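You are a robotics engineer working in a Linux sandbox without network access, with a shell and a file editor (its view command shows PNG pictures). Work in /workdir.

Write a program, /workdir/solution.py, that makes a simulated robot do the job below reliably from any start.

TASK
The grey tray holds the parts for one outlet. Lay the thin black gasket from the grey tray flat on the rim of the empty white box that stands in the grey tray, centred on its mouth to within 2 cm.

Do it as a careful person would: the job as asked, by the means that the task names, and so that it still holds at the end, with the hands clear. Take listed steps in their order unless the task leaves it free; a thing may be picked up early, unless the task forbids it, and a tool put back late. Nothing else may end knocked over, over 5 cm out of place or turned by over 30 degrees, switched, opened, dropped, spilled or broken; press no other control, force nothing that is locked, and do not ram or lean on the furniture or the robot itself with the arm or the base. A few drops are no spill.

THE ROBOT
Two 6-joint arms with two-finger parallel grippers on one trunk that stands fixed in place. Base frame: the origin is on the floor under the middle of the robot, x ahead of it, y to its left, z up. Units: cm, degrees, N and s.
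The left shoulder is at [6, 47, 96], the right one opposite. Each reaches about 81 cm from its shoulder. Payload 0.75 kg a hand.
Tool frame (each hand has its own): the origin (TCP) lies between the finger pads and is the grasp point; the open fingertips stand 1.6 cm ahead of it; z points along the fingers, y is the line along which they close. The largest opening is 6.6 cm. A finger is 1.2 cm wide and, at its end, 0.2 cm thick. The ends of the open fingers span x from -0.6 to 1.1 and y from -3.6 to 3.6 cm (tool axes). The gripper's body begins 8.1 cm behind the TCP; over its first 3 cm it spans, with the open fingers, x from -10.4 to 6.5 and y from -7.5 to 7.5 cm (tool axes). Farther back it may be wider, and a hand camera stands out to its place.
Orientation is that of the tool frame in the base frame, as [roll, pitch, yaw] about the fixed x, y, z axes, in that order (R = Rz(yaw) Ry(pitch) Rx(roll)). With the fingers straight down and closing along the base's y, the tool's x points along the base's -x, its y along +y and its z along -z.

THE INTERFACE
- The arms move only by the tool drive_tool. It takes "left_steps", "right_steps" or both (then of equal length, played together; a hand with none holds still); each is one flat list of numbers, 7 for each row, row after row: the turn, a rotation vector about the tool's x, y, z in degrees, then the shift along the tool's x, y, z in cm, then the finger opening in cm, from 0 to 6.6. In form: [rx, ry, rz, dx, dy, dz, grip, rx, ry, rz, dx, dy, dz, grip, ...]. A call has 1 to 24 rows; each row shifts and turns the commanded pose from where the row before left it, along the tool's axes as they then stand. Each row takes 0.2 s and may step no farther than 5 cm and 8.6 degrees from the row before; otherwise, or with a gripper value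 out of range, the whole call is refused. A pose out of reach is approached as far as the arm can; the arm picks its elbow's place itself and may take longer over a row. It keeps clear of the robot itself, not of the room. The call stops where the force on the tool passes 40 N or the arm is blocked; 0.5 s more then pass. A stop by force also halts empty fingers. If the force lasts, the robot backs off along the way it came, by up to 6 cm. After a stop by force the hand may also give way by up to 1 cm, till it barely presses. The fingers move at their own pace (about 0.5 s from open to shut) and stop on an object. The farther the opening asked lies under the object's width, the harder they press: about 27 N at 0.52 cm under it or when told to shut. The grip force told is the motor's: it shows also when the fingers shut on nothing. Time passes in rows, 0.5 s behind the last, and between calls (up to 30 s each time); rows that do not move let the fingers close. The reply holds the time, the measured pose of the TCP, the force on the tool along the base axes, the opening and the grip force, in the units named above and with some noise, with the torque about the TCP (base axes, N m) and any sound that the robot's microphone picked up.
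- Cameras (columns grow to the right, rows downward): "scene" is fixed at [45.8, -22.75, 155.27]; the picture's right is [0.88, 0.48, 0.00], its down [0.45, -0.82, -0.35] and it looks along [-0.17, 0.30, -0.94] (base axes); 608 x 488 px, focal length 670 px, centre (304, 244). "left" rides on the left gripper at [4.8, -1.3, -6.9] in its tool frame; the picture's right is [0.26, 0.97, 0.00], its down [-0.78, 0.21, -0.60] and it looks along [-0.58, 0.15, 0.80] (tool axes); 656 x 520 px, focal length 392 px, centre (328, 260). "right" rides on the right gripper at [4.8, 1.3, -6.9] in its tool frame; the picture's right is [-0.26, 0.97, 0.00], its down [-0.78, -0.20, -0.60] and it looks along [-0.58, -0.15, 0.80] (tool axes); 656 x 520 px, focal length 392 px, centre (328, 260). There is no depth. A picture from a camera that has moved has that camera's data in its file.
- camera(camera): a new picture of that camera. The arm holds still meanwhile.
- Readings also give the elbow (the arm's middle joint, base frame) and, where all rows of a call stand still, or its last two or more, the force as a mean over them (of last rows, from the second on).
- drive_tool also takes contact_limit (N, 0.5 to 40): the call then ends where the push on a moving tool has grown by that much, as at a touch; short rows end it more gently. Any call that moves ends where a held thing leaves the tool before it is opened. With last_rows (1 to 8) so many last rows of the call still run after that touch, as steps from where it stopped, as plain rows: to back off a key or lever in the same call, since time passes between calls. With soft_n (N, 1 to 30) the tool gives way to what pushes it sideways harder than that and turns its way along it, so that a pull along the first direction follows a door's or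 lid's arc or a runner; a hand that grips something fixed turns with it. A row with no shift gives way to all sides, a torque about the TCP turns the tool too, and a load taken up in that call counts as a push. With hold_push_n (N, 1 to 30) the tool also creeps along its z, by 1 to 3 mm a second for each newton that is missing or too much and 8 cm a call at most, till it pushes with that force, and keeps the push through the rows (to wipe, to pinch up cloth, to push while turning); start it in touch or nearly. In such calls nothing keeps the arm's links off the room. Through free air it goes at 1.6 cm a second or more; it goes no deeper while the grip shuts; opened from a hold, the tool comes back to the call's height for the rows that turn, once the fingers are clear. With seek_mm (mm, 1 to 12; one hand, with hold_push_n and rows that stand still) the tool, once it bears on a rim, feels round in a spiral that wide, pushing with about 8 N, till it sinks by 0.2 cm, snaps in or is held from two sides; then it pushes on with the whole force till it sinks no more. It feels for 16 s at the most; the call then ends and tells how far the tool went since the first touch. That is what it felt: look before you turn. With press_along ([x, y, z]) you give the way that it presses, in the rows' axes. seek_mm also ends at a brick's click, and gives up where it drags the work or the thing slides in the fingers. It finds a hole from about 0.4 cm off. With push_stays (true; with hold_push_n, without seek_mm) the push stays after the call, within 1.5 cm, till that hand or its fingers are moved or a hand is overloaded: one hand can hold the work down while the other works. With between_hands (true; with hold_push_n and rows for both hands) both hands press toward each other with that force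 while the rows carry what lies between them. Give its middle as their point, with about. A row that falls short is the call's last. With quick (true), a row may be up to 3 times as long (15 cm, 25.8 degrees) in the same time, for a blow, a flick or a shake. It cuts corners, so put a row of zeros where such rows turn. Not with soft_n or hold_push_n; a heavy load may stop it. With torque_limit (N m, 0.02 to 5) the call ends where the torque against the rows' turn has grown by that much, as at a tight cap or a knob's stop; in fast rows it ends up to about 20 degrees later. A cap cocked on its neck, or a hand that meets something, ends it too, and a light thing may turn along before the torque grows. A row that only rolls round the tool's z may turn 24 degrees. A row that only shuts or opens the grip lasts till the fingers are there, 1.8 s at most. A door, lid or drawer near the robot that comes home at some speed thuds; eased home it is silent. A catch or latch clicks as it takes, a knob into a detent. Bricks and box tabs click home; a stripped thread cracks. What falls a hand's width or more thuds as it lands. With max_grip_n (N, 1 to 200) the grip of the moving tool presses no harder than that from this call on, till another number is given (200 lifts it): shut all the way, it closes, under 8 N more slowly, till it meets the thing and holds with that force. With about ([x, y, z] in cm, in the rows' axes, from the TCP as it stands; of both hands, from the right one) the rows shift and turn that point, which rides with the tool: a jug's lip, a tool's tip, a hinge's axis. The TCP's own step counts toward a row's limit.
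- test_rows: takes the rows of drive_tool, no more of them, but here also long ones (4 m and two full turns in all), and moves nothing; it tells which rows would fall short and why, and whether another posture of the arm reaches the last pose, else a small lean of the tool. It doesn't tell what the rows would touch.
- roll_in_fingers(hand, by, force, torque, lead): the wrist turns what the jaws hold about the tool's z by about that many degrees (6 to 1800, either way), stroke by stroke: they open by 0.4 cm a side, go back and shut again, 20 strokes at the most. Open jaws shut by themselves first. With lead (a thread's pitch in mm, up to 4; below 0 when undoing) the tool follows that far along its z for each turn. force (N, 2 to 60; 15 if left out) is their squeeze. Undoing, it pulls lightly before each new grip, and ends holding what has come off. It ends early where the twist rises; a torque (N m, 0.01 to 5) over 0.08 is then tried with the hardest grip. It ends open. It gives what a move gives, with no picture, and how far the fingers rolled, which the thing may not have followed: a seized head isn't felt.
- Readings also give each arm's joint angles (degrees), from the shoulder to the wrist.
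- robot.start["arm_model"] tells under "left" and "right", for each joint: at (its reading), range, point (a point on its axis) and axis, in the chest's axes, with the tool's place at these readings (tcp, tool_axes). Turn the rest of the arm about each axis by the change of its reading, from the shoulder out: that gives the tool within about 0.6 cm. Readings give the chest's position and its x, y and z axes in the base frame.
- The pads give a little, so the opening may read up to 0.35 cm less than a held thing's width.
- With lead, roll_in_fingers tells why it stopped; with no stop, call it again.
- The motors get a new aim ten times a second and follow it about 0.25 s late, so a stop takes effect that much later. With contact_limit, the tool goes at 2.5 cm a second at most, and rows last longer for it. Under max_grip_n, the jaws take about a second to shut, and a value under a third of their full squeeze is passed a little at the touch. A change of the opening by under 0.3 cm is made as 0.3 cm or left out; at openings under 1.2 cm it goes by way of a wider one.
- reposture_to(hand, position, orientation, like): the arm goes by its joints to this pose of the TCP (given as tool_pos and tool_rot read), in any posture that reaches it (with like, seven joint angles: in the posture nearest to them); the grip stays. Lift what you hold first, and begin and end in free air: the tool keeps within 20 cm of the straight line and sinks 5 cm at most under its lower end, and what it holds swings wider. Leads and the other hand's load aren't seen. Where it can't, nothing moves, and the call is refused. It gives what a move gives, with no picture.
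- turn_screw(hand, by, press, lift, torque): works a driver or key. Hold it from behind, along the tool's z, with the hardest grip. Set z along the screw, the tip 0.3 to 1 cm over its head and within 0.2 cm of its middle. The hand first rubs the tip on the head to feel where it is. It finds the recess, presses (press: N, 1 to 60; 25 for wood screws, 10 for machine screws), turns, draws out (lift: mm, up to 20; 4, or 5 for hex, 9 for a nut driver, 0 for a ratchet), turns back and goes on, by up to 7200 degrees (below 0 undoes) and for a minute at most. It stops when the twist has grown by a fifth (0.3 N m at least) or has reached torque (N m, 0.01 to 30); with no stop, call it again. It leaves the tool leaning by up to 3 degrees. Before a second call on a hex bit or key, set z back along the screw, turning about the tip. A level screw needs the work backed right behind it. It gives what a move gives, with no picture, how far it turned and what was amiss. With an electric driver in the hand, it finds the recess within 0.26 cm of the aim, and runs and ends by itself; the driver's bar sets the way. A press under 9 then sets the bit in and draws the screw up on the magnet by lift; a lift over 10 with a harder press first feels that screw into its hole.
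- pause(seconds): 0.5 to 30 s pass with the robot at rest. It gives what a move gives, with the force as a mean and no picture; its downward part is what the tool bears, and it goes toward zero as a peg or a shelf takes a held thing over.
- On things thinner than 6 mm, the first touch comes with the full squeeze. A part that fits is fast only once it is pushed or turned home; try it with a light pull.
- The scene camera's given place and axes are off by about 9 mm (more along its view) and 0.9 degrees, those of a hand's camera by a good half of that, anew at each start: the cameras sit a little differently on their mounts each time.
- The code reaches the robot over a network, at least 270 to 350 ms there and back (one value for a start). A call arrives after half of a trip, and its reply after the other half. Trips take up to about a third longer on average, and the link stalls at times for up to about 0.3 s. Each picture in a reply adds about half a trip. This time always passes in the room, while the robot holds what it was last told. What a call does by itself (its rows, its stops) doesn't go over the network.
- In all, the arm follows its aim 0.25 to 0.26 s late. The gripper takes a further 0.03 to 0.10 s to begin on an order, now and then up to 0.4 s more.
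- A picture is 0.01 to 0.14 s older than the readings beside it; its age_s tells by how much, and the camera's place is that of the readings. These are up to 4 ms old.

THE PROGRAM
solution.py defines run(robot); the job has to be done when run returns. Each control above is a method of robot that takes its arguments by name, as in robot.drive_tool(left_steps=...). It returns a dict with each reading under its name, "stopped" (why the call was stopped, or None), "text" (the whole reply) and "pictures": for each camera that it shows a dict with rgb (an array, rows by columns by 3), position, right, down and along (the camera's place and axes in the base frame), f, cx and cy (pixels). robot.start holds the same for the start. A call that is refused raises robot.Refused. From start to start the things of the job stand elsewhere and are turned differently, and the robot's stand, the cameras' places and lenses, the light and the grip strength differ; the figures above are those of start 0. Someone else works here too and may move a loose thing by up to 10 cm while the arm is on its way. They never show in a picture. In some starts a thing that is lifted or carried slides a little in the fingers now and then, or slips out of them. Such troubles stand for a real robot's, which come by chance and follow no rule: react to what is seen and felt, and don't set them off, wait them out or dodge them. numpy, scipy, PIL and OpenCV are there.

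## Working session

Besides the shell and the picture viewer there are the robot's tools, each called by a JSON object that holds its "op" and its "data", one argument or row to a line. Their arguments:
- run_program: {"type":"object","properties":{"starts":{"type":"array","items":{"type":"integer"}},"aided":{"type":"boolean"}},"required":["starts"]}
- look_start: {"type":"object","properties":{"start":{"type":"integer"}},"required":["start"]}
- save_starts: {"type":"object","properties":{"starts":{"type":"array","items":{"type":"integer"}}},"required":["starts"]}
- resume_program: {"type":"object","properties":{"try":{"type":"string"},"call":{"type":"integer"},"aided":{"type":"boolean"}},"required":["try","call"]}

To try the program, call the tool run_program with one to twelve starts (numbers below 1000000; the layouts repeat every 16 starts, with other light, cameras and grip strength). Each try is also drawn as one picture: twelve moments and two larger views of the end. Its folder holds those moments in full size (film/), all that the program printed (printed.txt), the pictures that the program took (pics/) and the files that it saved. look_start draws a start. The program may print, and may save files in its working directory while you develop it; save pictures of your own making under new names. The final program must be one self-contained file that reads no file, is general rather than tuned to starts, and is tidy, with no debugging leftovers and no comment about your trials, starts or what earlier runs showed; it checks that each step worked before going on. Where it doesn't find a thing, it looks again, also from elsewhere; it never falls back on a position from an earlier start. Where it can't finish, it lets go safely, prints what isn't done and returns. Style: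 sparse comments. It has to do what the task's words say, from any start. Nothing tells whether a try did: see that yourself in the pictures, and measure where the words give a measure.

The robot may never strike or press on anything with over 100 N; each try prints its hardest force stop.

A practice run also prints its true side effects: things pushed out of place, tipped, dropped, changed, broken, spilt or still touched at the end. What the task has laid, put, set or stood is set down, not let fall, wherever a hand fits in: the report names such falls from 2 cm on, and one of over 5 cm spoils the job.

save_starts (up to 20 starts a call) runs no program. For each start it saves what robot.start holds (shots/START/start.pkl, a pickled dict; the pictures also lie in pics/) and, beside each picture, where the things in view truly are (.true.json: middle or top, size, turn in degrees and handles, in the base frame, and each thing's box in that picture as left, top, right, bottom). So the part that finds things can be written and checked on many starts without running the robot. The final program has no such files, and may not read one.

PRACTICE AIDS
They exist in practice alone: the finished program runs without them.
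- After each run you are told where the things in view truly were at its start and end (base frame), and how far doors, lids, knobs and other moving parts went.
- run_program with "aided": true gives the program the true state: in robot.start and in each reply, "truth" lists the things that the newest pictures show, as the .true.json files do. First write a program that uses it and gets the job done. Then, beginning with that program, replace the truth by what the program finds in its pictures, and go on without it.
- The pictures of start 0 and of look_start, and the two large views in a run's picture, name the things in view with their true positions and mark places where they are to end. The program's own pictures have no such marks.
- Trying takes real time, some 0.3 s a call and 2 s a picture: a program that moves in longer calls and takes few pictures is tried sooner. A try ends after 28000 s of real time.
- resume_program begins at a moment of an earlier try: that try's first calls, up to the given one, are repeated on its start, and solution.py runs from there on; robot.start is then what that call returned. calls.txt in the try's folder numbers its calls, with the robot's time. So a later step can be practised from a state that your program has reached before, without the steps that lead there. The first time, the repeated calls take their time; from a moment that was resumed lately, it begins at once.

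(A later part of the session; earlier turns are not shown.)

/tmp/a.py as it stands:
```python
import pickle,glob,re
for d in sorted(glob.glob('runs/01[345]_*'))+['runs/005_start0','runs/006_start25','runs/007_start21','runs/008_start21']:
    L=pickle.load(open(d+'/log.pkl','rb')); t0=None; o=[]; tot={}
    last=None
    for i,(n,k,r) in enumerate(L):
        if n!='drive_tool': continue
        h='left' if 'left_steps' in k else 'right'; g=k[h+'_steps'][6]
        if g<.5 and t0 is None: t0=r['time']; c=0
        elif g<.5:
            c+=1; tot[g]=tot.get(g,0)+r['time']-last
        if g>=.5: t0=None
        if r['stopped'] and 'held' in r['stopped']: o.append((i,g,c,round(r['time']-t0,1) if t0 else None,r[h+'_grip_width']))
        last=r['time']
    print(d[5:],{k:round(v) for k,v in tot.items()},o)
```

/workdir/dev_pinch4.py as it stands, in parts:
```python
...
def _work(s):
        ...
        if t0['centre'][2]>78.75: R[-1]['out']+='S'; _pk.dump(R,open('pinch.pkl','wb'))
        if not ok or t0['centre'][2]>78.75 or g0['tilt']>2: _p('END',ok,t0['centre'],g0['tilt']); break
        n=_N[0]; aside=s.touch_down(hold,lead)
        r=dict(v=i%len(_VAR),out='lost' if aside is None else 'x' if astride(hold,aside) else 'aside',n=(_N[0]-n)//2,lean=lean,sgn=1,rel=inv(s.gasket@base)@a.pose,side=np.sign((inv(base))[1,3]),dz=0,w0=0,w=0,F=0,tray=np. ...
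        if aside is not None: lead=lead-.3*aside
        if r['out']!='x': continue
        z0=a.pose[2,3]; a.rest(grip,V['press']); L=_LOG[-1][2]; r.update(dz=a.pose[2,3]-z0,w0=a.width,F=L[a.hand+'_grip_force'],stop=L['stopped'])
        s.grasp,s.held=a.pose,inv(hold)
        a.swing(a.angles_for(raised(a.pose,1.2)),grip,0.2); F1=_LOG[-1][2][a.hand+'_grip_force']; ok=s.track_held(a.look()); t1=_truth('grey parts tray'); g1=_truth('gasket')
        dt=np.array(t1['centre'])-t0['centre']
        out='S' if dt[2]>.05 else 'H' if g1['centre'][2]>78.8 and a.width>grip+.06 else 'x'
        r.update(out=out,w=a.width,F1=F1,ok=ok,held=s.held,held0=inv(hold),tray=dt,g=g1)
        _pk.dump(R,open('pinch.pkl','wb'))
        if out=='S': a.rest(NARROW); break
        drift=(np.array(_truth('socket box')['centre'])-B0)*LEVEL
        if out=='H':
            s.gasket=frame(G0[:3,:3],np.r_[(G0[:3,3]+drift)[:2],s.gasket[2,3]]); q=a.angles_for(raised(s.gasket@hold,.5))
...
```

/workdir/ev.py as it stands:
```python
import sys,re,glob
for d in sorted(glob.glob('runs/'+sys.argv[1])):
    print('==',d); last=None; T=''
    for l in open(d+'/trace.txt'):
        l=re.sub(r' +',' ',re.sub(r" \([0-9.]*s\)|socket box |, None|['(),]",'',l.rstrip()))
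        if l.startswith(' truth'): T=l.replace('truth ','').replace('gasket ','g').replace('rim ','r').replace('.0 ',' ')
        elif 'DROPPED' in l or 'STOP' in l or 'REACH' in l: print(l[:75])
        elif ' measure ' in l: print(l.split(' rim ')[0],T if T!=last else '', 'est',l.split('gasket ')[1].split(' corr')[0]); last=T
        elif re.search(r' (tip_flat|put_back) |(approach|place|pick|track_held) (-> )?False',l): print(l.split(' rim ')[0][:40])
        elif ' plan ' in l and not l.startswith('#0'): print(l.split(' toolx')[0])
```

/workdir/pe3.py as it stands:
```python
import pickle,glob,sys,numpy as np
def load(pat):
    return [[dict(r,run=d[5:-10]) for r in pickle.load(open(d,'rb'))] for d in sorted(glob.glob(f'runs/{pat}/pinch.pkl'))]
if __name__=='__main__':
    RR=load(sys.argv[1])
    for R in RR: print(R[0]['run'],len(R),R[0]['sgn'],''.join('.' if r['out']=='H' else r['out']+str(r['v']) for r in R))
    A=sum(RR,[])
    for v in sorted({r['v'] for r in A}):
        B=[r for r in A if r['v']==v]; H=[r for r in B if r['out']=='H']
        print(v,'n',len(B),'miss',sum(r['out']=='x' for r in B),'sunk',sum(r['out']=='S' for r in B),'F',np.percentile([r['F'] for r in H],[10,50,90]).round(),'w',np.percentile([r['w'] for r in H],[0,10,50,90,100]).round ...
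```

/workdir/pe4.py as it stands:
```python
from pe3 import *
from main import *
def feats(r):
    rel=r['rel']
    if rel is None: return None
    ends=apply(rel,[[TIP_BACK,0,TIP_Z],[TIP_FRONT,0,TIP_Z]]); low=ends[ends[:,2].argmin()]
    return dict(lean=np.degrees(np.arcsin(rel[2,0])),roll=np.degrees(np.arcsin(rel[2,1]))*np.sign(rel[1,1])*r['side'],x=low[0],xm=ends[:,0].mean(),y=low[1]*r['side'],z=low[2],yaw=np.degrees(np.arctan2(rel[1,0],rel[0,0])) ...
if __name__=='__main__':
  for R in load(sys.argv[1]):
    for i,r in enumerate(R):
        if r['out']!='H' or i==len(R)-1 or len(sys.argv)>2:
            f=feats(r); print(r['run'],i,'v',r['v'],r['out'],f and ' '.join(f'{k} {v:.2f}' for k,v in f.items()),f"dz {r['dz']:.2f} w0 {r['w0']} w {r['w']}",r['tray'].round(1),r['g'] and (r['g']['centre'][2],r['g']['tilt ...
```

{"op": "run_program", "data": {
  "starts": [0,7,8,10],
  "aided": true
}}

```text
start 0: the program ran to its end; ended at 237 s after 67 calls; force stops 0; side effects: none; picture: runs/016_start0/film.png
truly, at the start (base frame, cm): gasket middle [47.7, -5.6, 78.4], turned -96.0 degrees; socket box rim top [46.4, 1.4, 82.5], turned -49.0 degrees; cable gland middle [40.1, 2.2, 79.2], turned 125.0 degrees; socket box middle [46.4, 1.4, 80.4], turned -49.0 degrees; screw middle [40.5, -4.3, 78.5], turned 158.0 degrees; screw middle [39.5, -5.5, 78.5], turned -87.0 degrees; screw middle [39.3, -9.9, 78.5], turned 88.0 degrees; screw middle [41.5, -6.6, 78.5], turned -2.0 degrees; grey parts tray middle [44.0, -5.6, 78.7], turned -90.0 degrees; socket lid middle [47.4, -12.8, 81.8], turned to -0.0 degrees (shut 0.0, open 115.0); lidded socket middle [47.6, -12.8, 80.1], turned -90.0 degrees; cross-head screwdriver middle [62.0, 18.4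, 79.2], turned -96.0 degrees; socket lid middle [65.1, 31.2, 80.5], turned to -0.0 degrees (shut 0.0, open 115.0); gasket middle [65.0, 32.4, 80.5], turned -99.0 degrees; lidded socket middle [64.9, 32.9, 80.5], turned -105.0 degrees; gasket carton front flap middle [72.8, 12.3, 85.8], turned to 8.0 degrees (shut -90.0, open 8.0)
truly, at the end (base frame, cm): gasket middle [46.6, 1.9, 82.6], turned -50.0 degrees; socket box rim top [46.5, 1.8, 82.5], turned -51.0 degrees; socket box middle [46.5, 1.8, 80.4], turned -51.0 degrees; cable gland middle [40.4, 2.5, 79.2], turned 125.0 degrees; screw middle [40.7, -4.1, 78.5], turned 153.0 degrees; grey parts tray middle [44.2, -5.4, 78.7], turned -90.0 degrees; screw middle [39.8, -5.3, 78.5], turned -88.0 degrees; screw middle [41.7, -6.3, 78.5], turned 3.0 degrees; socket lid middle [47.7, -12.5, 81.8], turned to -0.0 degrees (shut 0.0, open 115.0); screw middle [39.6, -9.7, 78.5], turned 89.0 degrees; lidded socket middle [47.9, -12.5, 80.1], turned -90.0 degrees; cross-head screwdriver middle [62.0, 18.4, 79.2], turned -96.0 degrees; socket with one screw standing middle [65.0, 34.5, 80.5], turned -100.0 degrees; lidded socket middle [64.9, 32.9, 80.5], turned -105.0 degrees; gasket middle [65.0, 32.4, 80.5], turned -99.0 degrees; gasket carton front flap middle [72.8, 12.3, 85.8], turned to 8.0 degrees (shut -90.0, open 8.0)
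truly, parts that move: socket lid turns from 0 (shut) to 115 (open) degrees: -0 at the start, -0 to -0 on the way, -0 at the end; socket lid turns from 0 (shut) to 115 (open) degrees: -0 at the start, -0 to -0 on the way, -0 at the end; gasket carton front flap turns from -90 (shut) to 8 (open) degrees: 8 at the start, 8 to 8 on the way, 8 at the end; screw carton front flap turns from -90 (shut) to 5 (open) degrees: 5 at the start, 5 to 5 on the way, 5 at the end; socket lid turns from 0 (shut) to 115 (open) degrees: -0 at the start, -0 to -0 on the way, -0 at the end; gasket carton right flap turns from -90 (shut) to 0 (open) degrees: 0 at the start, 0 to 0 on the way, 0 at the end; socket lid turns from 0 (shut) to 115 (open) degrees: -0 at the start, -0 to -0 on the way, -0 at the end
Done: the gasket lies flat on the rim of the box.

start 7: the program ran to its end; ended at 68 s after 24 calls; force stops 0; side effects: none; picture: runs/016_start7/film.png
truly, at the start (base frame, cm): gasket middle [42.7, -0.6, 78.4], turned -96.0 degrees; socket box rim top [43.1, 6.9, 82.5], turned -151.0 degrees; socket lid middle [42.4, -7.8, 81.8], turned to -0.0 degrees (shut 0.0, open 115.0); lidded socket middle [42.6, -7.8, 80.1], turned -90.0 degrees; screw middle [34.3, -4.9, 78.5], turned 88.0 degrees; cable gland middle [35.1, 7.2, 79.2], turned 125.0 degrees; screw middle [36.5, -1.6, 78.5], turned -2.0 degrees; socket box middle [43.1, 6.9, 80.4], turned -151.0 degrees; screw middle [34.5, -0.5, 78.5], turned -87.0 degrees; screw middle [35.5, 0.7, 78.5], turned 158.0 degrees; grey parts tray middle [39.0, -0.6, 78.7], turned -90.0 degrees; cross-head screwdriver middle [57.0, 23.4, 79.2], turned -96.0 degrees; socket lid middle [60.1, 36.2, 80.5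], turned to -0.0 degrees (shut 0.0, open 115.0); gasket carton front flap middle [67.8, 17.3, 85.8], turned to 8.0 degrees (shut -90.0, open 8.0); gasket middle [60.0, 37.4, 80.5], turned -99.0 degrees; lidded socket middle [59.9, 37.9, 80.5], turned -105.0 degrees
truly, at the end (base frame, cm): gasket middle [43.1, 6.8, 82.6], turned -151.0 degrees; socket box rim top [43.2, 6.8, 82.5], turned -151.0 degrees; socket box middle [43.2, 6.8, 80.4], turned -151.0 degrees; cable gland middle [35.2, 7.1, 79.2], turned 125.0 degrees; grey parts tray middle [39.1, -0.7, 78.7], turned -90.0 degrees; screw middle [35.5, 0.6, 78.5], turned 152.0 degrees; screw middle [36.5, -1.7, 78.5], turned 0.0 degrees; socket lid middle [42.5, -7.9, 81.8], turned to -0.0 degrees (shut 0.0, open 115.0); screw middle [34.6, -0.6, 78.5], turned -86.0 degrees; lidded socket middle [42.7, -7.9, 80.1], turned -90.0 degrees; cross-head screwdriver middle [57.0, 23.4, 79.2], turned -96.0 degrees; gasket carton front flap middle [67.8, 17.3, 85.8], turned to 8.0 degrees (shut -90.0, open 8.0); gasket carton right flap middle [71.5, 10.1, 85.5], turned to 0.0 degrees (shut -90.0, open 0.0); parts scale tare button middle [53.9, -52.0, 79.9], slid to -0.0 (shut 0.0, open 0.2); parts scale middle [62.5, -46.5, 78.9], turned -90.0 degrees; socket box carton front flap middle [74.9, 20.7, 90.8], turned to 58.5 degrees (shut -90.0, open 58.0)
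truly, parts that move: socket lid turns from 0 (shut) to 115 (open) degrees: -0 at the start, -0 to -0 on the way, -0 at the end; socket lid turns from 0 (shut) to 115 (open) degrees: -0 at the start, -0 to -0 on the way, -0 at the end; gasket carton front flap turns from -90 (shut) to 8 (open) degrees: 8 at the start, 8 to 8 on the way, 8 at the end; parts scale tare button slides from 0 (shut) to 2 (open) mm: -0 at the start, -0 to -0 on the way, -0 at the end; socket lid turns from 0 (shut) to 115 (open) degrees: -0 at the start, -0 to -0 on the way, -0 at the end; gasket carton right flap turns from -90 (shut) to 0 (open) degrees: 0 at the start, 0 to 0 on the way, 0 at the end; socket box carton front flap turns from -90 (shut) to 58 (open) degrees: 58.5 at the start, 58.5 to 58.5 on the way, 58.5 at the end
Done: the gasket lies flat on the rim of the box.

start 8: the program ran to its end; ended at 123 s after 44 calls; force stops 0; side effects: none; picture: runs/016_start8/film.png
truly, at the start (base frame, cm): gasket middle [42.7, -0.6, 78.4], turned -96.0 degrees; socket box rim top [43.6, 6.2, 82.5], turned 88.0 degrees; socket lid middle [42.4, -7.8, 81.8], turned to -0.0 degrees (shut 0.0, open 115.0); screw middle [34.3, -4.9, 78.5], turned 88.0 degrees; lidded socket middle [42.6, -7.8, 80.1], turned -90.0 degrees; screw middle [36.5, -1.6, 78.5], turned -2.0 degrees; screw middle [34.5, -0.5, 78.5], turned -87.0 degrees; screw middle [35.5, 0.7, 78.5], turned 158.0 degrees; grey parts tray middle [39.0, -0.6, 78.7], turned -90.0 degrees; cable gland middle [35.1, 7.2, 79.2], turned 125.0 degrees; socket box middle [43.6, 6.2, 80.4], turned 88.0 degrees; cross-head screwdriver middle [57.0, 23.4, 79.2], turned -96.0 degrees; gasket carton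 front flap middle [67.8, 17.3, 85.8], turned to 8.0 degrees (shut -90.0, open 8.0); socket lid middle [60.1, 36.2, 80.5], turned to -0.0 degrees (shut 0.0, open 115.0); socket with one screw standing middle [60.0, 39.5, 80.5], turned -100.0 degrees; gland carton front flap middle [68.2, 32.6, 85.7], turned to 11.0 degrees (shut -90.0, open 11.0)
truly, at the end (base frame, cm): gasket middle [43.9, 5.8, 82.6], turned -93.0 degrees; socket box rim top [43.9, 5.7, 82.5], turned 87.0 degrees; socket box middle [43.9, 5.7, 80.4], turned 87.0 degrees; cable gland middle [35.4, 6.6, 79.2], turned 126.0 degrees; grey parts tray middle [39.2, -1.4, 78.7], turned -90.0 degrees; screw middle [35.7, -0.1, 78.5], turned 158.0 degrees; socket lid middle [42.6, -8.5, 81.8], turned to -0.0 degrees (shut 0.0, open 115.0); screw middle [34.7, -1.1, 78.5], turned -77.0 degrees; lidded socket middle [42.8, -8.5, 80.1], turned -90.0 degrees; cross-head screwdriver middle [57.0, 23.4, 79.2], turned -96.0 degrees; gasket carton front flap middle [67.8, 17.3, 85.8], turned to 8.0 degrees (shut -90.0, open 8.0); gasket carton right flap middle [71.5, 10.1, 85.5], turned to 0.0 degrees (shut -90.0, open 0.0); parts scale tare button middle [53.9, -52.0, 79.9], slid to -0.0 (shut 0.0, open 0.2); parts scale middle [62.5, -46.5, 78.9], turned -90.0 degrees; socket box carton front flap middle [74.9, 20.7, 90.8], turned to 58.5 degrees (shut -90.0, open 58.0); gasket carton middle [72.5, 16.7, 80.7], turned -98.0 degrees
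truly, parts that move: socket lid turns from 0 (shut) to 115 (open) degrees: -0 at the start, -0 to -0 on the way, -0 at the end; gasket carton front flap turns from -90 (shut) to 8 (open) degrees: 8 at the start, 8 to 8 on the way, 8 at the end; socket lid turns from 0 (shut) to 115 (open) degrees: -0 at the start, -0 to -0 on the way, -0 at the end; gland carton front flap turns from -90 (shut) to 11 (open) degrees: 11 at the start, 11 to 11 on the way, 11 at the end; socket lid turns from 0 (shut) to 115 (open) degrees: -0 at the start, -0 to -0 on the way, -0 at the end; gasket carton right flap turns from -90 (shut) to 0 (open) degrees: 0 at the start, 0 to 0 on the way, 0 at the end; socket box carton front flap turns from -90 (shut) to 58 (open) degrees: 58.5 at the start, 58.5 to 58.5 on the way, 58.5 at the end; parts scale tare button slides from 0 (shut) to 2 (open) mm: -0 at the start, -0 to -0 on the way, -0 at the end
Done: the gasket lies flat on the rim of the box.

start 10: the program ran to its end; ended at 63 s after 23 calls; force stops 0; side effects: none; picture: runs/016_start10/film.png
truly, at the start (base frame, cm): gasket middle [47.7, -0.6, 78.4], turned -96.0 degrees; socket box rim top [48.5, 5.4, 82.5], turned 168.0 degrees; socket lid middle [47.4, -7.8, 81.8], turned to -0.0 degrees (shut 0.0, open 115.0); screw middle [39.3, -4.9, 78.5], turned 88.0 degrees; lidded socket middle [47.6, -7.8, 80.1], turned -90.0 degrees; screw middle [39.5, -0.5, 78.5], turned -87.0 degrees; screw middle [41.5, -1.6, 78.5], turned -2.0 degrees; screw middle [40.5, 0.7, 78.5], turned 158.0 degrees; cable gland middle [40.1, 7.2, 79.2], turned 125.0 degrees; grey parts tray middle [44.0, -0.6, 78.7], turned -90.0 degrees; socket box middle [48.5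, 5.4, 80.4], turned 168.0 degrees; cross-head screwdriver middle [62.0, 23.4, 79.2], turned -96.0 degrees
truly, at the end (base frame, cm): gasket middle [48.4, 5.7, 82.6], turned -101.0 degrees; socket box rim top [48.3, 5.6, 82.5], turned 168.0 degrees; socket box middle [48.3, 5.6, 80.4], turned 168.0 degrees; socket lid middle [47.5, -7.7, 81.8], turned to -0.0 degrees (shut 0.0, open 115.0); grey parts tray middle [44.1, -0.5, 78.7], turned -90.0 degrees; lidded socket middle [47.7, -7.7, 80.1], turned -90.0 degrees; screw middle [40.6, 0.8, 78.5], turned 154.0 degrees; screw middle [41.6, -1.4, 78.5], turned 1.0 degrees; cable gland middle [40.2, 7.4, 79.2], turned 125.0 degrees; screw middle [39.6, -0.4, 78.5], turned -86.0 degrees; screw middle [39.4, -4.8, 78.5], turned 87.0 degrees; cross-head screwdriver middle [62.0, 23.4, 79.2], turned -96.0 degrees; gasket carton front flap middle [72.8, 17.3, 85.8], turned to 8.0 degrees (shut -90.0, open 8.0); gasket carton right flap middle [76.5, 10.1, 85.5], turned to 0.0 degrees (shut -90.0, open 0.0); lidded socket middle [64.9, 37.9, 80.5], turned -105.0 degrees; gasket middle [64.9, 37.4, 80.5], turned -99.0 degrees
truly, parts that move: socket lid turns from 0 (shut) to 115 (open) degrees: -0 at the start, -0 to -0 on the way, -0 at the end; socket lid turns from 0 (shut) to 115 (open) degrees: -0 at the start, -0 to -0 on the way, -0 at the end; socket lid turns from 0 (shut) to 115 (open) degrees: -0 at the start, -0 to -0 on the way, -0 at the end; gland carton front flap turns from -90 (shut) to 11 (open) degrees: 11 at the start, 11 to 11 on the way, 11 at the end; gasket carton front flap turns from -90 (shut) to 8 (open) degrees: 8 at the start, 8 to 8 on the way, 8 at the end; gasket carton right flap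 turns from -90 (shut) to 0 (open) degrees: 0 at the start, 0 to 0 on the way, 0 at the end
Done: the gasket lies flat on the rim of the box.
```

```bash
cd /workdir && python ev.py '016_*'; sed -i "s/01\[345\]_\*/016_*/; s/+\['runs\/005.*\]:/:/" /tmp/a.py; python /tmp/a.py
```

```text
== runs/016_start0
#4 measure -> True  [g[47.7 -5.6 78.4] -96 0 r[46.4 1.4 82.5] -49.0] est [47.65 -5.94 78.34]y83.7t0.1
#4 plan right cost 11.2 lean 18
 STOP stopped in row 12 right hand: the held thing left the tool; the comma
#17 place -> False
#19 put_back -> None
#23 measure -> True  [g[47.5 -2.5 81.0] -124 53 r[46.5 1.6 82.5] -49.0] est [47.89 -2.71 80.94]y53.8t52.0
#23 plan right cost 13.5 lean 33
#37 place -> False
#44 put_back -> None
#47 measure -> True  [g[47.5 -2.5 80.9] -122 50 r[46.4 1.6 82.5] -50.0] est [47.48 -2.77 80.68]y55.8t49.7
#47 plan right cost 16.2 lean 33
#67 measure -> True  [g[46.6 1.9 82.6] -50 0 r[46.5 1.8 82.5] -51.0] est [46.57 1.63 82.22]y39.7t1.7
== runs/016_start10
#3 measure -> True  [g[47.7 -0.6 78.4] -96 0 r[48.5 5.4 82.5] 168.0] est [48.17 -1.03 78.52]y83.7t0.3
#3 plan right cost 20.0 lean 24
#23 measure -> True  [g[48.4 5.7 82.6] -101 0 r[48.3 5.6 82.5] 168.0] est [48.9 5.33 82.56]y78.1t0.5
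== runs/016_start7
#4 measure -> True  [g[42.7 -0.6 78.4] -96 0 r[43.1 6.9 82.5] -151.0] est [42.55 -0.61 78.26]y83.2t0.3
#4 plan left cost 8.1 lean 15
#24 measure -> True  [g[43.1 6.8 82.6] -151 0 r[43.2 6.8 82.5] -151.0] est [43.2 6.66 82.38]y28.7t0.7
== runs/016_start8
#4 measure -> True  [g[42.7 -0.6 78.4] -96 0 r[43.6 6.2 82.5] 88.0] est [43.01 0.27 78.44]y-5.1t0.7
#4 plan left cost 7.1 lean 15
 STOP stopped in row 7 left hand: the held thing left the tool; the command
#15 place -> False
#17 put_back -> None
#20 measure -> True  [g[43.3 0.8 78.4] -94 0 r[43.7 6 82.5] 88.0] est [43.67 1.5 78.62]y86.7t0.8
#20 plan left cost 7.1 lean 27
#44 measure -> True  [g[43.9 5.8 82.6] -93 0 r[43.9 5.7 82.5] 87.0] est [44.35 6.85 82.22]y-0.6t2.5
016_start0 {0.0: 68} [(17, 0.0, 3, 11.6, 0.0)]
016_start10 {0.0: 19} []
016_start7 {0.0: 21} []
016_start8 {0.0: 31} [(15, 0.0, 3, 10.2, 0.0)]
```

```bash
cd /workdir && sed -e "s/a.swing(a.angles_for(raised(a.pose,1.2)),grip,0.2); F1=/a.swing(a.angles_for(raised(a.pose,1.2)),grip,0.2); r.update(wl=a.width,Fl=a.squeeze); grip=0.; a.rest(grip); F1=/" dev_pinch4.py > dev_pinch5.py && diff dev_pinch4.py dev_pinch5.py | head -4 | cut -c1-200; cat main.py devtail.py dev_pinch5.py > solution.py; echo "_CYCLES=36; _VAR=[dict(lean=l,grip=g,press=.45) for l,g in((15,.32),(24,.32),(0,.32),(15,.32),(24,.32),(15,.18))]" >> solution.py
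```

```text
42c42
<         a.swing(a.angles_for(raised(a.pose,1.2)),grip,0.2); F1=_LOG[-1][2][a.hand+'_grip_force']; ok=s.track_held(a.look()); t1=_truth('grey parts tray'); g1=_truth('gasket')
---
>         a.swing(a.angles_for(raised(a.pose,1.2)),grip,0.2); r.update(wl=a.width,Fl=a.squeeze); grip=0.; a.rest(grip); F1=_LOG[-1][2][a.hand+'_grip_force']; ok=s.track_held(a.look()); t1=_truth('grey
```

{"op": "run_program", "data": {
  "starts": [2,4,7,16,13,31],
  "aided": true
}}

```text
start 2: the program ran to its end; ended at 1168 s after 462 calls; force stops 0; side effects: screwd was pushed out of place; picture: runs/017_start2/film.png
truly, at the start (base frame, cm): gasket middle [42.7, -5.6, 78.4], turned -96.0 degrees; socket box rim top [43.7, 0.8, 82.5], turned 166.0 degrees; cable gland middle [35.1, 2.2, 79.2], turned 125.0 degrees; socket box middle [43.7, 0.8, 80.4], turned 166.0 degrees; screw middle [35.5, -4.3, 78.5], turned 158.0 degrees; screw middle [34.5, -5.5, 78.5], turned -87.0 degrees; socket lid middle [42.4, -12.8, 81.8], turned to -0.0 degrees (shut 0.0, open 115.0); grey parts tray middle [39.0, -5.6, 78.7], turned -90.0 degrees; screw middle [36.5, -6.6, 78.5], turned -2.0 degrees; lidded socket middle [42.6, -12.8, 80.1], turned -90.0 degrees; screw middle [34.3, -9.9, 78.5], turned 88.0 degrees; cross-head screwdriver middle [57.0, 18.4, 79.2], turned -96.0 degrees; gasket carton front flap middle [67.8, 12.3, 85.8], turned to 8.0 degrees (shut -90.0, open 8.0); socket lid middle [60.1, 31.2, 80.5], turned to -0.0 degrees (shut 0.0, open 115.0); gasket middle [60.0, 32.4, 80.5], turned -99.0 degrees; gasket carton right flap middle [71.5, 5.1, 85.5], turned to 0.0 degrees (shut -90.0, open 0.0)
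truly, at the end (base frame, cm): gasket middle [35.2, -7.4, 78.4], turned -102.0 degrees; socket box rim top [46.0, 2.0, 82.5], turned 152.0 degrees; socket lid middle [40.5, -12.5, 81.9], turned to -0.0 degrees (shut 0.0, open 115.0); screw middle [38.3, -2.7, 78.5], turned 3.0 degrees; lidded socket middle [40.6, -12.5, 80.2], turned -62.0 degrees; screw middle [36.4, -0.8, 78.5], turned -46.0 degrees; screw middle [39.0, -2.8, 78.5], turned -120.0 degrees; grey parts tray middle [41.9, -2.6, 78.7], turned -102.0 degrees; cable gland middle [38.6, 5.5, 79.2], turned 100.0 degrees; socket box middle [46.0, 2.0, 80.4], turned 152.0 degrees; socket with one screw standing middle [60.0, 34.5, 80.5], turned -100.0 degrees; lidded socket middle [59.9, 32.9, 80.5], turned -105.0 degrees; gasket middle [60.0, 32.4, 80.5], turned -99.0 degrees; socket lid middle [60.1, 31.2, 80.5], turned to -0.0 degrees (shut 0.0, open 115.0); cross-head screwdriver middle [57.3, 18.5, 79.2], turned -86.0 degrees; screw carton front flap middle [68.5, 45.3, 85.8], turned to 5.0 degrees (shut -90.0, open 5.0)
truly, parts that move: socket lid turns from 0 (shut) to 115 (open) degrees: -0 at the start, -0 to -0 on the way, -0 at the end; gasket carton front flap turns from -90 (shut) to 8 (open) degrees: 8 at the start, 8 to 8 on the way, 8 at the end; socket lid turns from 0 (shut) to 115 (open) degrees: -0 at the start, -0 to -0 on the way, -0 at the end; gasket carton right flap turns from -90 (shut) to 0 (open) degrees: 0 at the start, 0 to 0 on the way, 0 at the end; screw carton front flap turns from -90 (shut) to 5 (open) degrees: 5 at the start, 5 to 5 on the way, 5 at the end; gland carton front flap turns from -90 (shut) to 11 (open) degrees: 11 at the start, 11 to 11 on the way, 11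 at the end; socket lid turns from 0 (shut) to 115 (open) degrees: -0 at the start, -0 to -0 on the way, -0 at the end; socket lid turns from 0 (shut) to 115 (open) degrees: -0 at the start, -0 to -0 on the way, -0 at the end
Done: the gasket lies flat on the rim of the box.

start 4: the program ran to its end; ended at 832 s after 390 calls; force stops 0; side effects: none; picture: runs/017_start4/film.png
truly, at the start (base frame, cm): gasket middle [47.7, -10.6, 78.4], turned -96.0 degrees; socket box rim top [46.2, -3.4, 82.5], turned 22.0 degrees; socket lid middle [47.4, -17.8, 81.8], turned to -0.0 degrees (shut 0.0, open 115.0); screw middle [39.3, -14.9, 78.5], turned 88.0 degrees; lidded socket middle [47.6, -17.8, 80.1], turned -90.0 degrees; screw middle [41.5, -11.6, 78.5], turned -2.0 degrees; screw middle [39.5, -10.5, 78.5], turned -87.0 degrees; screw middle [40.5, -9.3, 78.5], turned 158.0 degrees; grey parts tray middle [44.0, -10.6, 78.7], turned -90.0 degrees; cable gland middle [40.1, -2.8, 79.2], turned 125.0 degrees; socket box middle [46.2, -3.4, 80.4], turned 22.0 degrees; cross-head screwdriver middle [62.0, 13.4, 79.2], turned -96.0 degrees; socket lid middle [65.1, 26.2, 80.5], turned to -0.0 degrees (shut 0.0, open 115.0); gasket middle [65.0, 27.4, 80.5], turned -99.0 degrees; lidded socket middle [64.9, 27.9, 80.5], turned -105.0 degrees; socket with one screw standing middle [65.0, 29.5, 80.5], turned -100.0 degrees
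truly, at the end (base frame, cm): gasket middle [48.3, -10.2, 78.4], turned -96.0 degrees; socket box rim top [46.8, -2.7, 82.5], turned 17.0 degrees; socket lid middle [46.8, -17.0, 81.8], turned to -0.0 degrees (shut 0.0, open 115.0); lidded socket middle [47.0, -17.0, 80.1], turned -95.0 degrees; screw middle [42.1, -9.3, 78.5], turned -109.0 degrees; grey parts tray middle [42.8, -9.0, 78.7], turned -95.0 degrees; screw middle [41.4, -8.7, 78.5], turned -87.0 degrees; socket box middle [46.8, -2.7, 80.4], turned 17.0 degrees; screw middle [40.9, -9.5, 78.5], turned 9.0 degrees; cable gland middle [41.5, -1.7, 79.2], turned 108.0 degrees; cross-head screwdriver middle [62.0, 13.4, 79.2], turned -96.0 degrees; gasket carton front flap middle [72.8, 7.3, 85.8], turned to 8.0 degrees (shut -90.0, open 8.0); gasket carton right flap middle [76.5, 0.1, 85.5], turned to 0.0 degrees (shut -90.0, open 0.0); socket with one screw standing middle [65.0, 29.5, 80.5], turned -100.0 degrees; lidded socket middle [64.9, 27.9, 80.5], turned -105.0 degrees; gasket middle [65.0, 27.4, 80.5], turned -99.0 degrees
truly, parts that move: socket lid turns from 0 (shut) to 115 (open) degrees: -0 at the start, -0 to -0 on the way, -0 at the end; socket lid turns from 0 (shut) to 115 (open) degrees: -0 at the start, -0 to -0 on the way, -0 at the end; screw carton front flap turns from -90 (shut) to 5 (open) degrees: 5 at the start, 5 to 5 on the way, 5 at the end; socket lid turns from 0 (shut) to 115 (open) degrees: -0 at the start, -0 to -0 on the way, -0 at the end; gasket carton front flap turns from -90 (shut) to 8 (open) degrees: 8 at the start, 8 to 8 on the way, 8 at the end; gasket carton right flap turns from -90 (shut) to 0 (open) degrees: 0 at the start, 0 to 0 on the way, 0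 at the end; socket lid turns from 0 (shut) to 115 (open) degrees: -0 at the start, -0 to -0 on the way, -0 at the end; socket lid turns from 0 (shut) to 115 (open) degrees: -0 at the start, -0 to -0 on the way, -0 at the end
Done: the gasket lies flat on the rim of the box.

start 7: the program ran to its end; ended at 1022 s after 451 calls; force stops 0; side effects: parts tray was pushed out of place; picture: runs/017_start7/film.png
truly, at the start (base frame, cm): gasket middle [42.7, -0.6, 78.4], turned -96.0 degrees; socket box rim top [43.1, 6.9, 82.5], turned -151.0 degrees; socket lid middle [42.4, -7.8, 81.8], turned to -0.0 degrees (shut 0.0, open 115.0); lidded socket middle [42.6, -7.8, 80.1], turned -90.0 degrees; screw middle [34.3, -4.9, 78.5], turned 88.0 degrees; cable gland middle [35.1, 7.2, 79.2], turned 125.0 degrees; screw middle [36.5, -1.6, 78.5], turned -2.0 degrees; socket box middle [43.1, 6.9, 80.4], turned -151.0 degrees; screw middle [34.5, -0.5, 78.5], turned -87.0 degrees; screw middle [35.5, 0.7, 78.5], turned 158.0 degrees; grey parts tray middle [39.0, -0.6, 78.7], turned -90.0 degrees; cross-head screwdriver middle [57.0, 23.4, 79.2], turned -96.0 degrees; socket lid middle [60.1, 36.2, 80.5], turned to -0.0 degrees (shut 0.0, open 115.0); gasket carton front flap middle [67.8, 17.3, 85.8], turned to 8.0 degrees (shut -90.0, open 8.0); gasket middle [60.0, 37.4, 80.5], turned -99.0 degrees; lidded socket middle [59.9, 37.9, 80.5], turned -105.0 degrees
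truly, at the end (base frame, cm): gasket middle [42.8, -1.0, 78.4], turned -98.0 degrees; socket box rim top [43.7, 6.4, 82.5], turned 179.0 degrees; socket box middle [43.7, 6.4, 80.4], turned 179.0 degrees; screw middle [38.0, -1.9, 78.5], turned -104.0 degrees; grey parts tray middle [44.9, -2.8, 78.7], turned -91.0 degrees; screw middle [38.5, -2.8, 78.5], turned 144.0 degrees; socket lid middle [44.8, -9.0, 81.8], turned to -0.0 degrees (shut 0.0, open 115.0); screw middle [37.5, -2.9, 78.5], turned 150.0 degrees; cable gland middle [39.3, 7.1, 79.2], turned -153.0 degrees; screw middle [37.6, -5.8, 78.5], turned -171.0 degrees; lidded socket middle [45.0, -9.1, 80.1], turned -91.0 degrees; cross-head screwdriver middle [57.0, 23.4, 79.2], turned -96.0 degrees; gasket carton front flap middle [67.8, 17.3, 85.8], turned to 8.0 degrees (shut -90.0, open 8.0); gasket carton right flap middle [71.5, 10.1, 85.5], turned to 0.0 degrees (shut -90.0, open 0.0); parts scale tare button middle [53.9, -52.0, 79.9], slid to -0.0 (shut 0.0, open 0.2); parts scale middle [62.5, -46.5, 78.9], turned -90.0 degrees
truly, parts that move: socket lid turns from 0 (shut) to 115 (open) degrees: -0 at the start, -0 to -0 on the way, -0 at the end; socket lid turns from 0 (shut) to 115 (open) degrees: -0 at the start, -0 to -0 on the way, -0 at the end; gasket carton front flap turns from -90 (shut) to 8 (open) degrees: 8 at the start, 8 to 8 on the way, 8 at the end; parts scale tare button slides from 0 (shut) to 2 (open) mm: -0 at the start, -0 to -0 on the way, -0 at the end; socket lid turns from 0 (shut) to 115 (open) degrees: -0 at the start, -0 to -0 on the way, -0 at the end; gasket carton right flap turns from -90 (shut) to 0 (open) degrees: 0 at the start, 0 to 0 on the way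, 0 at the end
Done: the gasket lies flat on the rim of the box.

start 16: the program ran to its end; ended at 484 s after 225 calls; force stops 0; side effects: none; picture: runs/017_start16/film.png
truly, at the start (base frame, cm): gasket middle [47.7, -5.6, 78.4], turned -96.0 degrees; socket box rim top [46.4, 1.4, 82.5], turned -49.0 degrees; cable gland middle [40.1, 2.2, 79.2], turned 125.0 degrees; socket box middle [46.4, 1.4, 80.4], turned -49.0 degrees; socket lid middle [47.4, -12.8, 81.8], turned to -0.0 degrees (shut 0.0, open 115.0); screw middle [39.3, -9.9, 78.5], turned 88.0 degrees; screw middle [39.5, -5.5, 78.5], turned -87.0 degrees; screw middle [40.5, -4.3, 78.5], turned 158.0 degrees; screw middle [41.5, -6.6, 78.5], turned -2.0 degrees; lidded socket middle [47.6, -12.8, 80.1], turned -90.0 degrees; grey parts tray middle [44.0, -5.6, 78.7], turned -90.0 degrees; cross-head screwdriver middle [62.0, 18.4, 79.2], turned -96.0 degrees; gasket carton front flap middle [72.8, 12.3, 85.8], turned to 8.0 degrees (shut -90.0, open 8.0); socket lid middle [65.1, 31.2, 80.5], turned to -0.0 degrees (shut 0.0, open 115.0); gasket middle [65.0, 32.4, 80.5], turned -99.0 degrees; lidded socket middle [64.9, 32.9, 80.5], turned -105.0 degrees
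truly, at the end (base frame, cm): gasket middle [48.9, -4.2, 78.4], turned -89.0 degrees; socket box rim top [49.5, 4.1, 82.5], turned -47.0 degrees; socket lid middle [51.1, -10.0, 81.8], turned to -0.0 degrees (shut 0.0, open 115.0); lidded socket middle [51.3, -10.0, 80.1], turned -88.0 degrees; grey parts tray middle [47.9, -3.0, 78.7], turned -88.0 degrees; screw middle [44.5, -4.1, 78.5], turned 168.0 degrees; screw middle [42.7, -7.2, 78.5], turned -56.0 degrees; screw middle [43.5, -2.2, 78.5], turned -144.0 degrees; screw middle [42.9, -2.8, 78.5], turned -74.0 degrees; socket box middle [49.5, 4.1, 80.4], turned -47.0 degrees; cable gland middle [43.3, 4.6, 79.2], turned 124.0 degrees; cross-head screwdriver middle [62.0, 18.4, 79.2], turned -96.0 degrees; gasket carton right flap middle [76.5, 5.1, 85.5], turned to 0.0 degrees (shut -90.0, open 0.0); gasket carton front flap middle [72.8, 12.3, 85.8], turned to 8.0 degrees (shut -90.0, open 8.0); socket with one screw standing middle [65.0, 34.5, 80.5], turned -100.0 degrees; lidded socket middle [64.9, 32.9, 80.5], turned -105.0 degrees
truly, parts that move: socket lid turns from 0 (shut) to 115 (open) degrees: -0 at the start, -0 to -0 on the way, -0 at the end; gasket carton front flap turns from -90 (shut) to 8 (open) degrees: 8 at the start, 8 to 8 on the way, 8 at the end; socket lid turns from 0 (shut) to 115 (open) degrees: -0 at the start, -0 to -0 on the way, -0 at the end; screw carton front flap turns from -90 (shut) to 5 (open) degrees: 5 at the start, 5 to 5 on the way, 5 at the end; socket lid turns from 0 (shut) to 115 (open) degrees: -0 at the start, -0 to -0 on the way, -0 at the end; gasket carton right flap turns from -90 (shut) to 0 (open) degrees: 0 at the start, 0 to 0 on the way, 0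 at the end
Done: the gasket lies flat on the rim of the box.

start 13: the program ran to its end; ended at 918 s after 424 calls; force stops 0; side effects: none; picture: runs/017_start13/film.png
truly, at the start (base frame, cm): gasket middle [42.7, 9.4, 78.4], turned -96.0 degrees; socket box rim top [40.8, 18.5, 82.5], turned -89.0 degrees; socket lid middle [42.4, 2.2, 81.8], turned to -0.0 degrees (shut 0.0, open 115.0); lidded socket middle [42.6, 2.2, 80.1], turned -90.0 degrees; screw middle [34.3, 5.1, 78.5], turned 88.0 degrees; screw middle [36.5, 8.4, 78.5], turned -2.0 degrees; screw middle [34.5, 9.5, 78.5], turned -87.0 degrees; grey parts tray middle [39.0, 9.4, 78.7], turned -90.0 degrees; screw middle [35.5, 10.7, 78.5], turned 158.0 degrees; socket box middle [40.8, 18.5, 80.4], turned -89.0 degrees; cable gland middle [35.1, 17.2, 79.2], turned 125.0 degrees; cross-head screwdriver middle [57.0, 33.4, 79.2], turned -96.0 degrees; gasket carton front flap middle [67.8, 27.3, 85.8], turned to 8.0 degrees (shut -90.0, open 8.0); socket lid middle [60.1, 46.2, 80.5], turned to -0.0 degrees (shut 0.0, open 115.0); gasket middle [60.0, 47.4, 80.5], turned -99.0 degrees; lidded socket middle [59.9, 47.9, 80.5], turned -105.0 degrees
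truly, at the end (base frame, cm): gasket middle [43.3, 9.4, 78.4], turned -96.0 degrees; socket box rim top [40.8, 18.5, 82.5], turned -89.0 degrees; socket lid middle [42.9, 2.7, 81.8], turned to -0.0 degrees (shut 0.0, open 115.0); grey parts tray middle [42.4, 9.4, 78.7], turned -89.0 degrees; lidded socket middle [43.1, 2.7, 80.1], turned -91.0 degrees; screw middle [35.6, 10.8, 78.5], turned 47.0 degrees; socket box middle [40.8, 18.5, 80.4], turned -89.0 degrees; screw middle [35.4, 9.2, 78.5], turned -173.0 degrees; screw middle [35.0, 10.0, 78.5], turned 90.0 degrees; cable gland middle [35.5, 17.4, 79.2], turned 112.0 degrees; cross-head screwdriver middle [57.0, 33.4, 79.2], turned -96.0 degrees; parts scale tare button middle [53.9, -42.0, 79.9], slid to -0.0 (shut 0.0, open 0.2); gasket carton front flap middle [67.8, 27.3, 85.8], turned to 8.0 degrees (shut -90.0, open 8.0); gasket carton right flap middle [71.5, 20.1, 85.5], turned to 0.0 degrees (shut -90.0, open 0.0); parts scale middle [62.5, -36.5, 78.9], turned -90.0 degrees; gasket middle [72.6, 24.2, 78.6], turned -118.0 degrees
truly, parts that move: socket lid turns from 0 (shut) to 115 (open) degrees: -0 at the start, -0 to -0 on the way, -0 at the end; gasket carton front flap turns from -90 (shut) to 8 (open) degrees: 8 at the start, 8 to 8 on the way, 8 at the end; socket lid turns from 0 (shut) to 115 (open) degrees: -0 at the start, -0 to -0 on the way, -0 at the end; socket lid turns from 0 (shut) to 115 (open) degrees: -0 at the start, -0 to -0 on the way, -0 at the end; gasket carton right flap turns from -90 (shut) to 0 (open) degrees: 0 at the start, 0 to 0 on the way, 0 at the end; parts scale tare button slides from 0 (shut) to 2 (open) mm: -0 at the start, -0 to -0 on the way, -0 at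 the end
Done: the gasket lies flat on the rim of the box.

start 31: the program ran to its end; ended at 181 s after 81 calls; force stops 0; side effects: none; picture: runs/017_start31/film.png
truly, at the start (base frame, cm): gasket middle [47.7, -5.6, 78.4], turned -96.0 degrees; socket box rim top [46.9, 2.8, 82.5], turned 159.0 degrees; cable gland middle [40.1, 2.2, 79.2], turned 125.0 degrees; socket lid middle [47.4, -12.8, 81.8], turned to -0.0 degrees (shut 0.0, open 115.0); screw middle [39.3, -9.9, 78.5], turned 88.0 degrees; screw middle [39.5, -5.5, 78.5], turned -87.0 degrees; socket box middle [46.9, 2.8, 80.4], turned 159.0 degrees; screw middle [41.5, -6.6, 78.5], turned -2.0 degrees; lidded socket middle [47.6, -12.8, 80.1], turned -90.0 degrees; screw middle [40.5, -4.3, 78.5], turned 158.0 degrees; grey parts tray middle [44.0, -5.6, 78.7], turned -90.0 degrees; cross-head screwdriver middle [62.0, 18.4, 79.2], turned -96.0 degrees; gasket carton front flap middle [72.8, 12.3, 85.8], turned to 8.0 degrees (shut -90.0, open 8.0); socket lid middle [65.1, 31.2, 80.5], turned to -0.0 degrees (shut 0.0, open 115.0); gasket middle [65.0, 32.4, 80.5], turned -99.0 degrees; lidded socket middle [64.9, 32.9, 80.5], turned -105.0 degrees
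truly, at the end (base frame, cm): gasket middle [49.3, -5.1, 78.3], turned -99.0 degrees; socket box rim top [48.2, 3.5, 82.5], turned 158.0 degrees; socket lid middle [48.6, -12.1, 82.0], turned to -0.0 degrees (shut 0.0, open 115.0); grey parts tray middle [45.9, -4.9, 78.8], turned -90.0 degrees; lidded socket middle [48.8, -12.1, 80.3], turned -90.0 degrees; screw middle [42.1, -5.9, 78.6], turned 170.0 degrees; screw middle [41.3, -3.7, 78.6], turned -147.0 degrees; screw middle [40.8, -4.7, 78.6], turned -76.0 degrees; socket box middle [48.2, 3.5, 80.5], turned 158.0 degrees; screw middle [40.7, -8.9, 78.6], turned -58.0 degrees; cable gland middle [41.2, 2.9, 79.2], turned 124.0 degrees; cross-head screwdriver middle [62.0, 18.4, 79.2], turned -96.0 degrees; gasket carton front flap middle [72.8, 12.3, 85.8], turned to 8.0 degrees (shut -90.0, open 8.0); gasket carton right flap middle [76.5, 5.1, 85.5], turned to 0.0 degrees (shut -90.0, open 0.0); socket with one screw standing middle [65.0, 34.5, 80.5], turned -100.0 degrees; lidded socket middle [64.9, 32.9, 80.5], turned -105.0 degrees
truly, parts that move: socket lid turns from 0 (shut) to 115 (open) degrees: -0 at the start, -0 to -0 on the way, -0 at the end; gasket carton front flap turns from -90 (shut) to 8 (open) degrees: 8 at the start, 8 to 8 on the way, 8 at the end; socket lid turns from 0 (shut) to 115 (open) degrees: -0 at the start, -0 to -0 on the way, -0 at the end; screw carton front flap turns from -90 (shut) to 5 (open) degrees: 5 at the start, 5 to 5 on the way, 5 at the end; socket lid turns from 0 (shut) to 115 (open) degrees: -0 at the start, -0 to -0 on the way, -0 at the end; gasket carton right flap turns from -90 (shut) to 0 (open) degrees: 0 at the start, 0 to 0 on the way, 0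 at the end
Done: the gasket lies flat on the rim of the box.
```

```bash
cd /workdir && cat > pe9.py <<'E'
from pe4 import *
from collections import Counter
RR=load(sys.argv[1])
for R in RR:
    print(R[0]['run'],dict(Counter(r['out'] for r in R)))
    H=[r for r in R if r['out']=='H' and r['v']!=5]
    if H:
        q=lambda k:np.percentile([r[k] for r in H],[0,50,100]).round(2)
        print('   w0',q('w0'),'F',q('F'),'wl',q('wl'),'Fl',q('Fl'),'w',q('w'),'F1',q('F1'))
    for i,r in enumerate(R):
        if r['out'] not in('H','aside','lost'):
            f=feats(r); print('    ',i,'v',r['v'],r['out'],'n',r['n'],' '.join(f'{k} {v:.2f}' for k,v in f.items() if k!='xm'),f"w {r['w0']} {r.get('wl')} {r['w']} F {r['F']} {r.get('Fl')}",r['tray'].round(1))
A=sum(RR,[])
for v in sorted({r['v'] for r in A}): print(v,dict(Counter(r['out'] for r in A if r['v']==v)))
E
python pe9.py '017_*'
```

```text
017_start13 {'x': 2, 'H': 31, 'aside': 3}
   w0 [0.3  0.39 0.48] F [ 0.5  5.3 22.4] wl [0.3  0.39 0.48] Fl [ 2.3  5.1 22.1] w [0.3  0.39 0.48] F1 [ 2.1  5.8 22.8]
     0 v 0 x n 1 lean 14.50 roll 0.65 x -0.12 y -0.10 z 0.02 yaw 0.05 w 0.24 0.24 0.0 F 0.1 0.0 [ 0.4 -0.2  0. ]
     25 v 1 x n 1 lean 23.41 roll 0.80 x -0.14 y -0.09 z 0.04 yaw 0.21 w 0.39 0.39 0.0 F 0.0 0.1 [ 0.1 -0.1  0. ]
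017_start16 {'H': 7, 'aside': 1}
   w0 [0.32 0.38 0.38] F [ 1.7   2.95 19.7 ] wl [0.28 0.38 0.38] Fl [ 2.2  2.8 20. ] w [0.28 0.35 0.38] F1 [ 2.4  11.45 20.1 ]
017_start2 {'H': 17, 'x': 11, 'aside': 1, 'lost': 1, 'S': 1}
   w0 [0.28 0.37 0.41] F [ 0.   3.9 33. ] wl [0.28 0.28 0.37] Fl [ 3.3 32.8 33.3] w [0.28 0.28 0.37] F1 [ 3.7 32.9 33.6]
     8 v 2 x n 1 lean 21.63 roll 0.49 x -0.17 y -0.08 z 0.03 yaw 0.20 w 0.39 0.39 0.0 F 0.1 0.2 [0.4 0.3 0. ]
     9 v 3 x n 1 lean 21.66 roll 0.20 x -0.29 y 0.15 z 0.04 yaw 0.05 w 0.37 0.23 0.0 F 0.5 0.0 [0.2 0.5 0. ]
     10 v 4 x n 1 lean 24.69 roll 0.36 x -0.23 y 0.12 z 0.04 yaw -0.06 w 0.39 0.39 0.0 F 0.0 0.0 [0.4 0.6 0. ]
     13 v 1 x n 1 lean 24.52 roll 0.50 x 0.10 y 0.22 z 0.04 yaw -0.28 w 0.3 0.35 0.37 F 9.3 4.2 [0.4 0.2 0. ]
     14 v 2 x n 1 lean 21.71 roll 0.59 x 0.01 y -0.11 z 0.04 yaw 0.13 w 0.39 0.35 0.0 F 0.0 0.0 [0.4 0.3 0. ]
     20 v 2 x n 1 lean 21.54 roll 0.40 x -0.29 y 0.14 z 0.04 yaw -0.25 w 0.35 0.37 0.0 F 1.1 0.1 [0.5 0.3 0. ]
     21 v 3 x n 1 lean 21.81 roll 0.61 x -0.09 y -0.18 z 0.05 yaw 0.34 w 0.41 0.21 0.0 F 0.0 0.0 [0.3 0.3 0. ]
     25 v 1 x n 1 lean 24.57 roll 0.35 x -0.17 y -0.19 z 0.05 yaw -0.02 w 0.37 0.37 0.0 F 0.2 0.1 [0.2 0.4 0. ]
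     26 v 2 x n 1 lean 21.62 roll 0.39 x -0.07 y 0.07 z 0.04 yaw -0.20 w 0.14 0.39 0.0 F 4.7 0.1 [0.1 0.2 0. ]
     27 v 3 x n 1 lean 21.84 roll 0.49 x -0.13 y -0.27 z 0.06 yaw 0.38 w 0.39 0.39 0.0 F 0.1 0.0 [0.4 0.5 0. ]
     29 v 5 x n 3 lean 23.46 roll 0.82 x -0.07 y -0.06 z 1.13 yaw 0.22 w 0.23 0.23 0.0 F 0.5 0.1 [2.  2.2 0. ]
     30 v 0 S n 1 lean 21.76 roll 0.22 x 0.03 y -0.29 z 0.03 yaw 0.26 w 0.67 0.64 0.57 F 8.7 9.1 [ 1.1 -0.5  0.6]
017_start31 {'H': 6, 'S': 1}
   w0 [0.28 0.35 0.4 ] F [ 0.1  5.  33.1] wl [0.28 0.28 0.39] Fl [ 2.8 33.  33.1] w [0.26 0.28 0.36] F1 [ 4.8 33.1 33.6]
     6 v 0 S n 1 lean 24.47 roll 0.77 x 0.04 y 0.10 z 0.05 yaw -0.20 w 0.0 0.4 0.0 F 6.7 0.1 [0.5 0.2 0.1]
017_start4 {'H': 32, 'x': 4}
   w0 [0.26 0.36 0.46] F [ 1.9  7.8 25.5] wl [0.26 0.36 0.46] Fl [ 2.    7.55 25.9 ] w [0.26 0.36 0.43] F1 [ 2.9 24.8 25.7]
     7 v 1 x n 1 lean 24.71 roll 0.23 x 0.00 y 0.07 z 0.03 yaw 0.03 w 0.4 0.4 0.0 F 0.0 0.2 [-0.1  0.1  0. ]
     24 v 0 x n 1 lean 15.53 roll -0.19 x -0.02 y 0.04 z 0.02 yaw -0.09 w 0.4 0.4 0.0 F 0.1 0.0 [-0.1  0.   0. ]
     28 v 4 x n 1 lean 24.36 roll 0.48 x -0.08 y -0.01 z 0.06 yaw 0.06 w 0.4 0.4 0.0 F 0.6 0.1 [0.  0.1 0. ]
     31 v 1 x n 1 lean 24.84 roll 0.16 x 0.06 y -0.10 z 0.03 yaw -0.36 w 0.3 0.4 0.0 F 1.5 0.0 [0.1 0.2 0. ]
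017_start7 {'H': 32, 'x': 3, 'aside': 1}
   w0 [0.28 0.36 0.5 ] F [ 2.3  3.8 26.6] wl [0.28 0.36 0.5 ] Fl [ 2.4  3.7 26.4] w [0.28 0.36 0.48] F1 [ 2.5  3.9 26.6]
     13 v 1 x n 1 lean 24.44 roll 0.41 x -0.10 y -0.08 z 0.07 yaw -0.13 w 0.29 0.41 0.0 F 25.8 0.0 [ 0.2 -0.1  0. ]
     14 v 2 x n 1 lean 0.30 roll 0.57 x -0.53 y 0.01 z -0.01 yaw 0.19 w 0.48 0.25 0.0 F 5.7 0.0 [ 0.5 -0.1  0. ]
     32 v 2 x n 1 lean 0.20 roll 0.41 x -0.60 y -0.11 z -0.00 yaw -0.25 w 0.46 0.22 0.0 F 6.2 0.0 [ 0.7 -0.3  0. ]
0 {'x': 2, 'H': 22, 'aside': 2, 'S': 2}
1 {'H': 20, 'x': 6}
2 {'H': 18, 'aside': 1, 'x': 6}
3 {'aside': 2, 'H': 20, 'x': 3}
4 {'H': 22, 'x': 2, 'lost': 1}
5 {'H': 23, 'x': 1, 'aside': 1}
```

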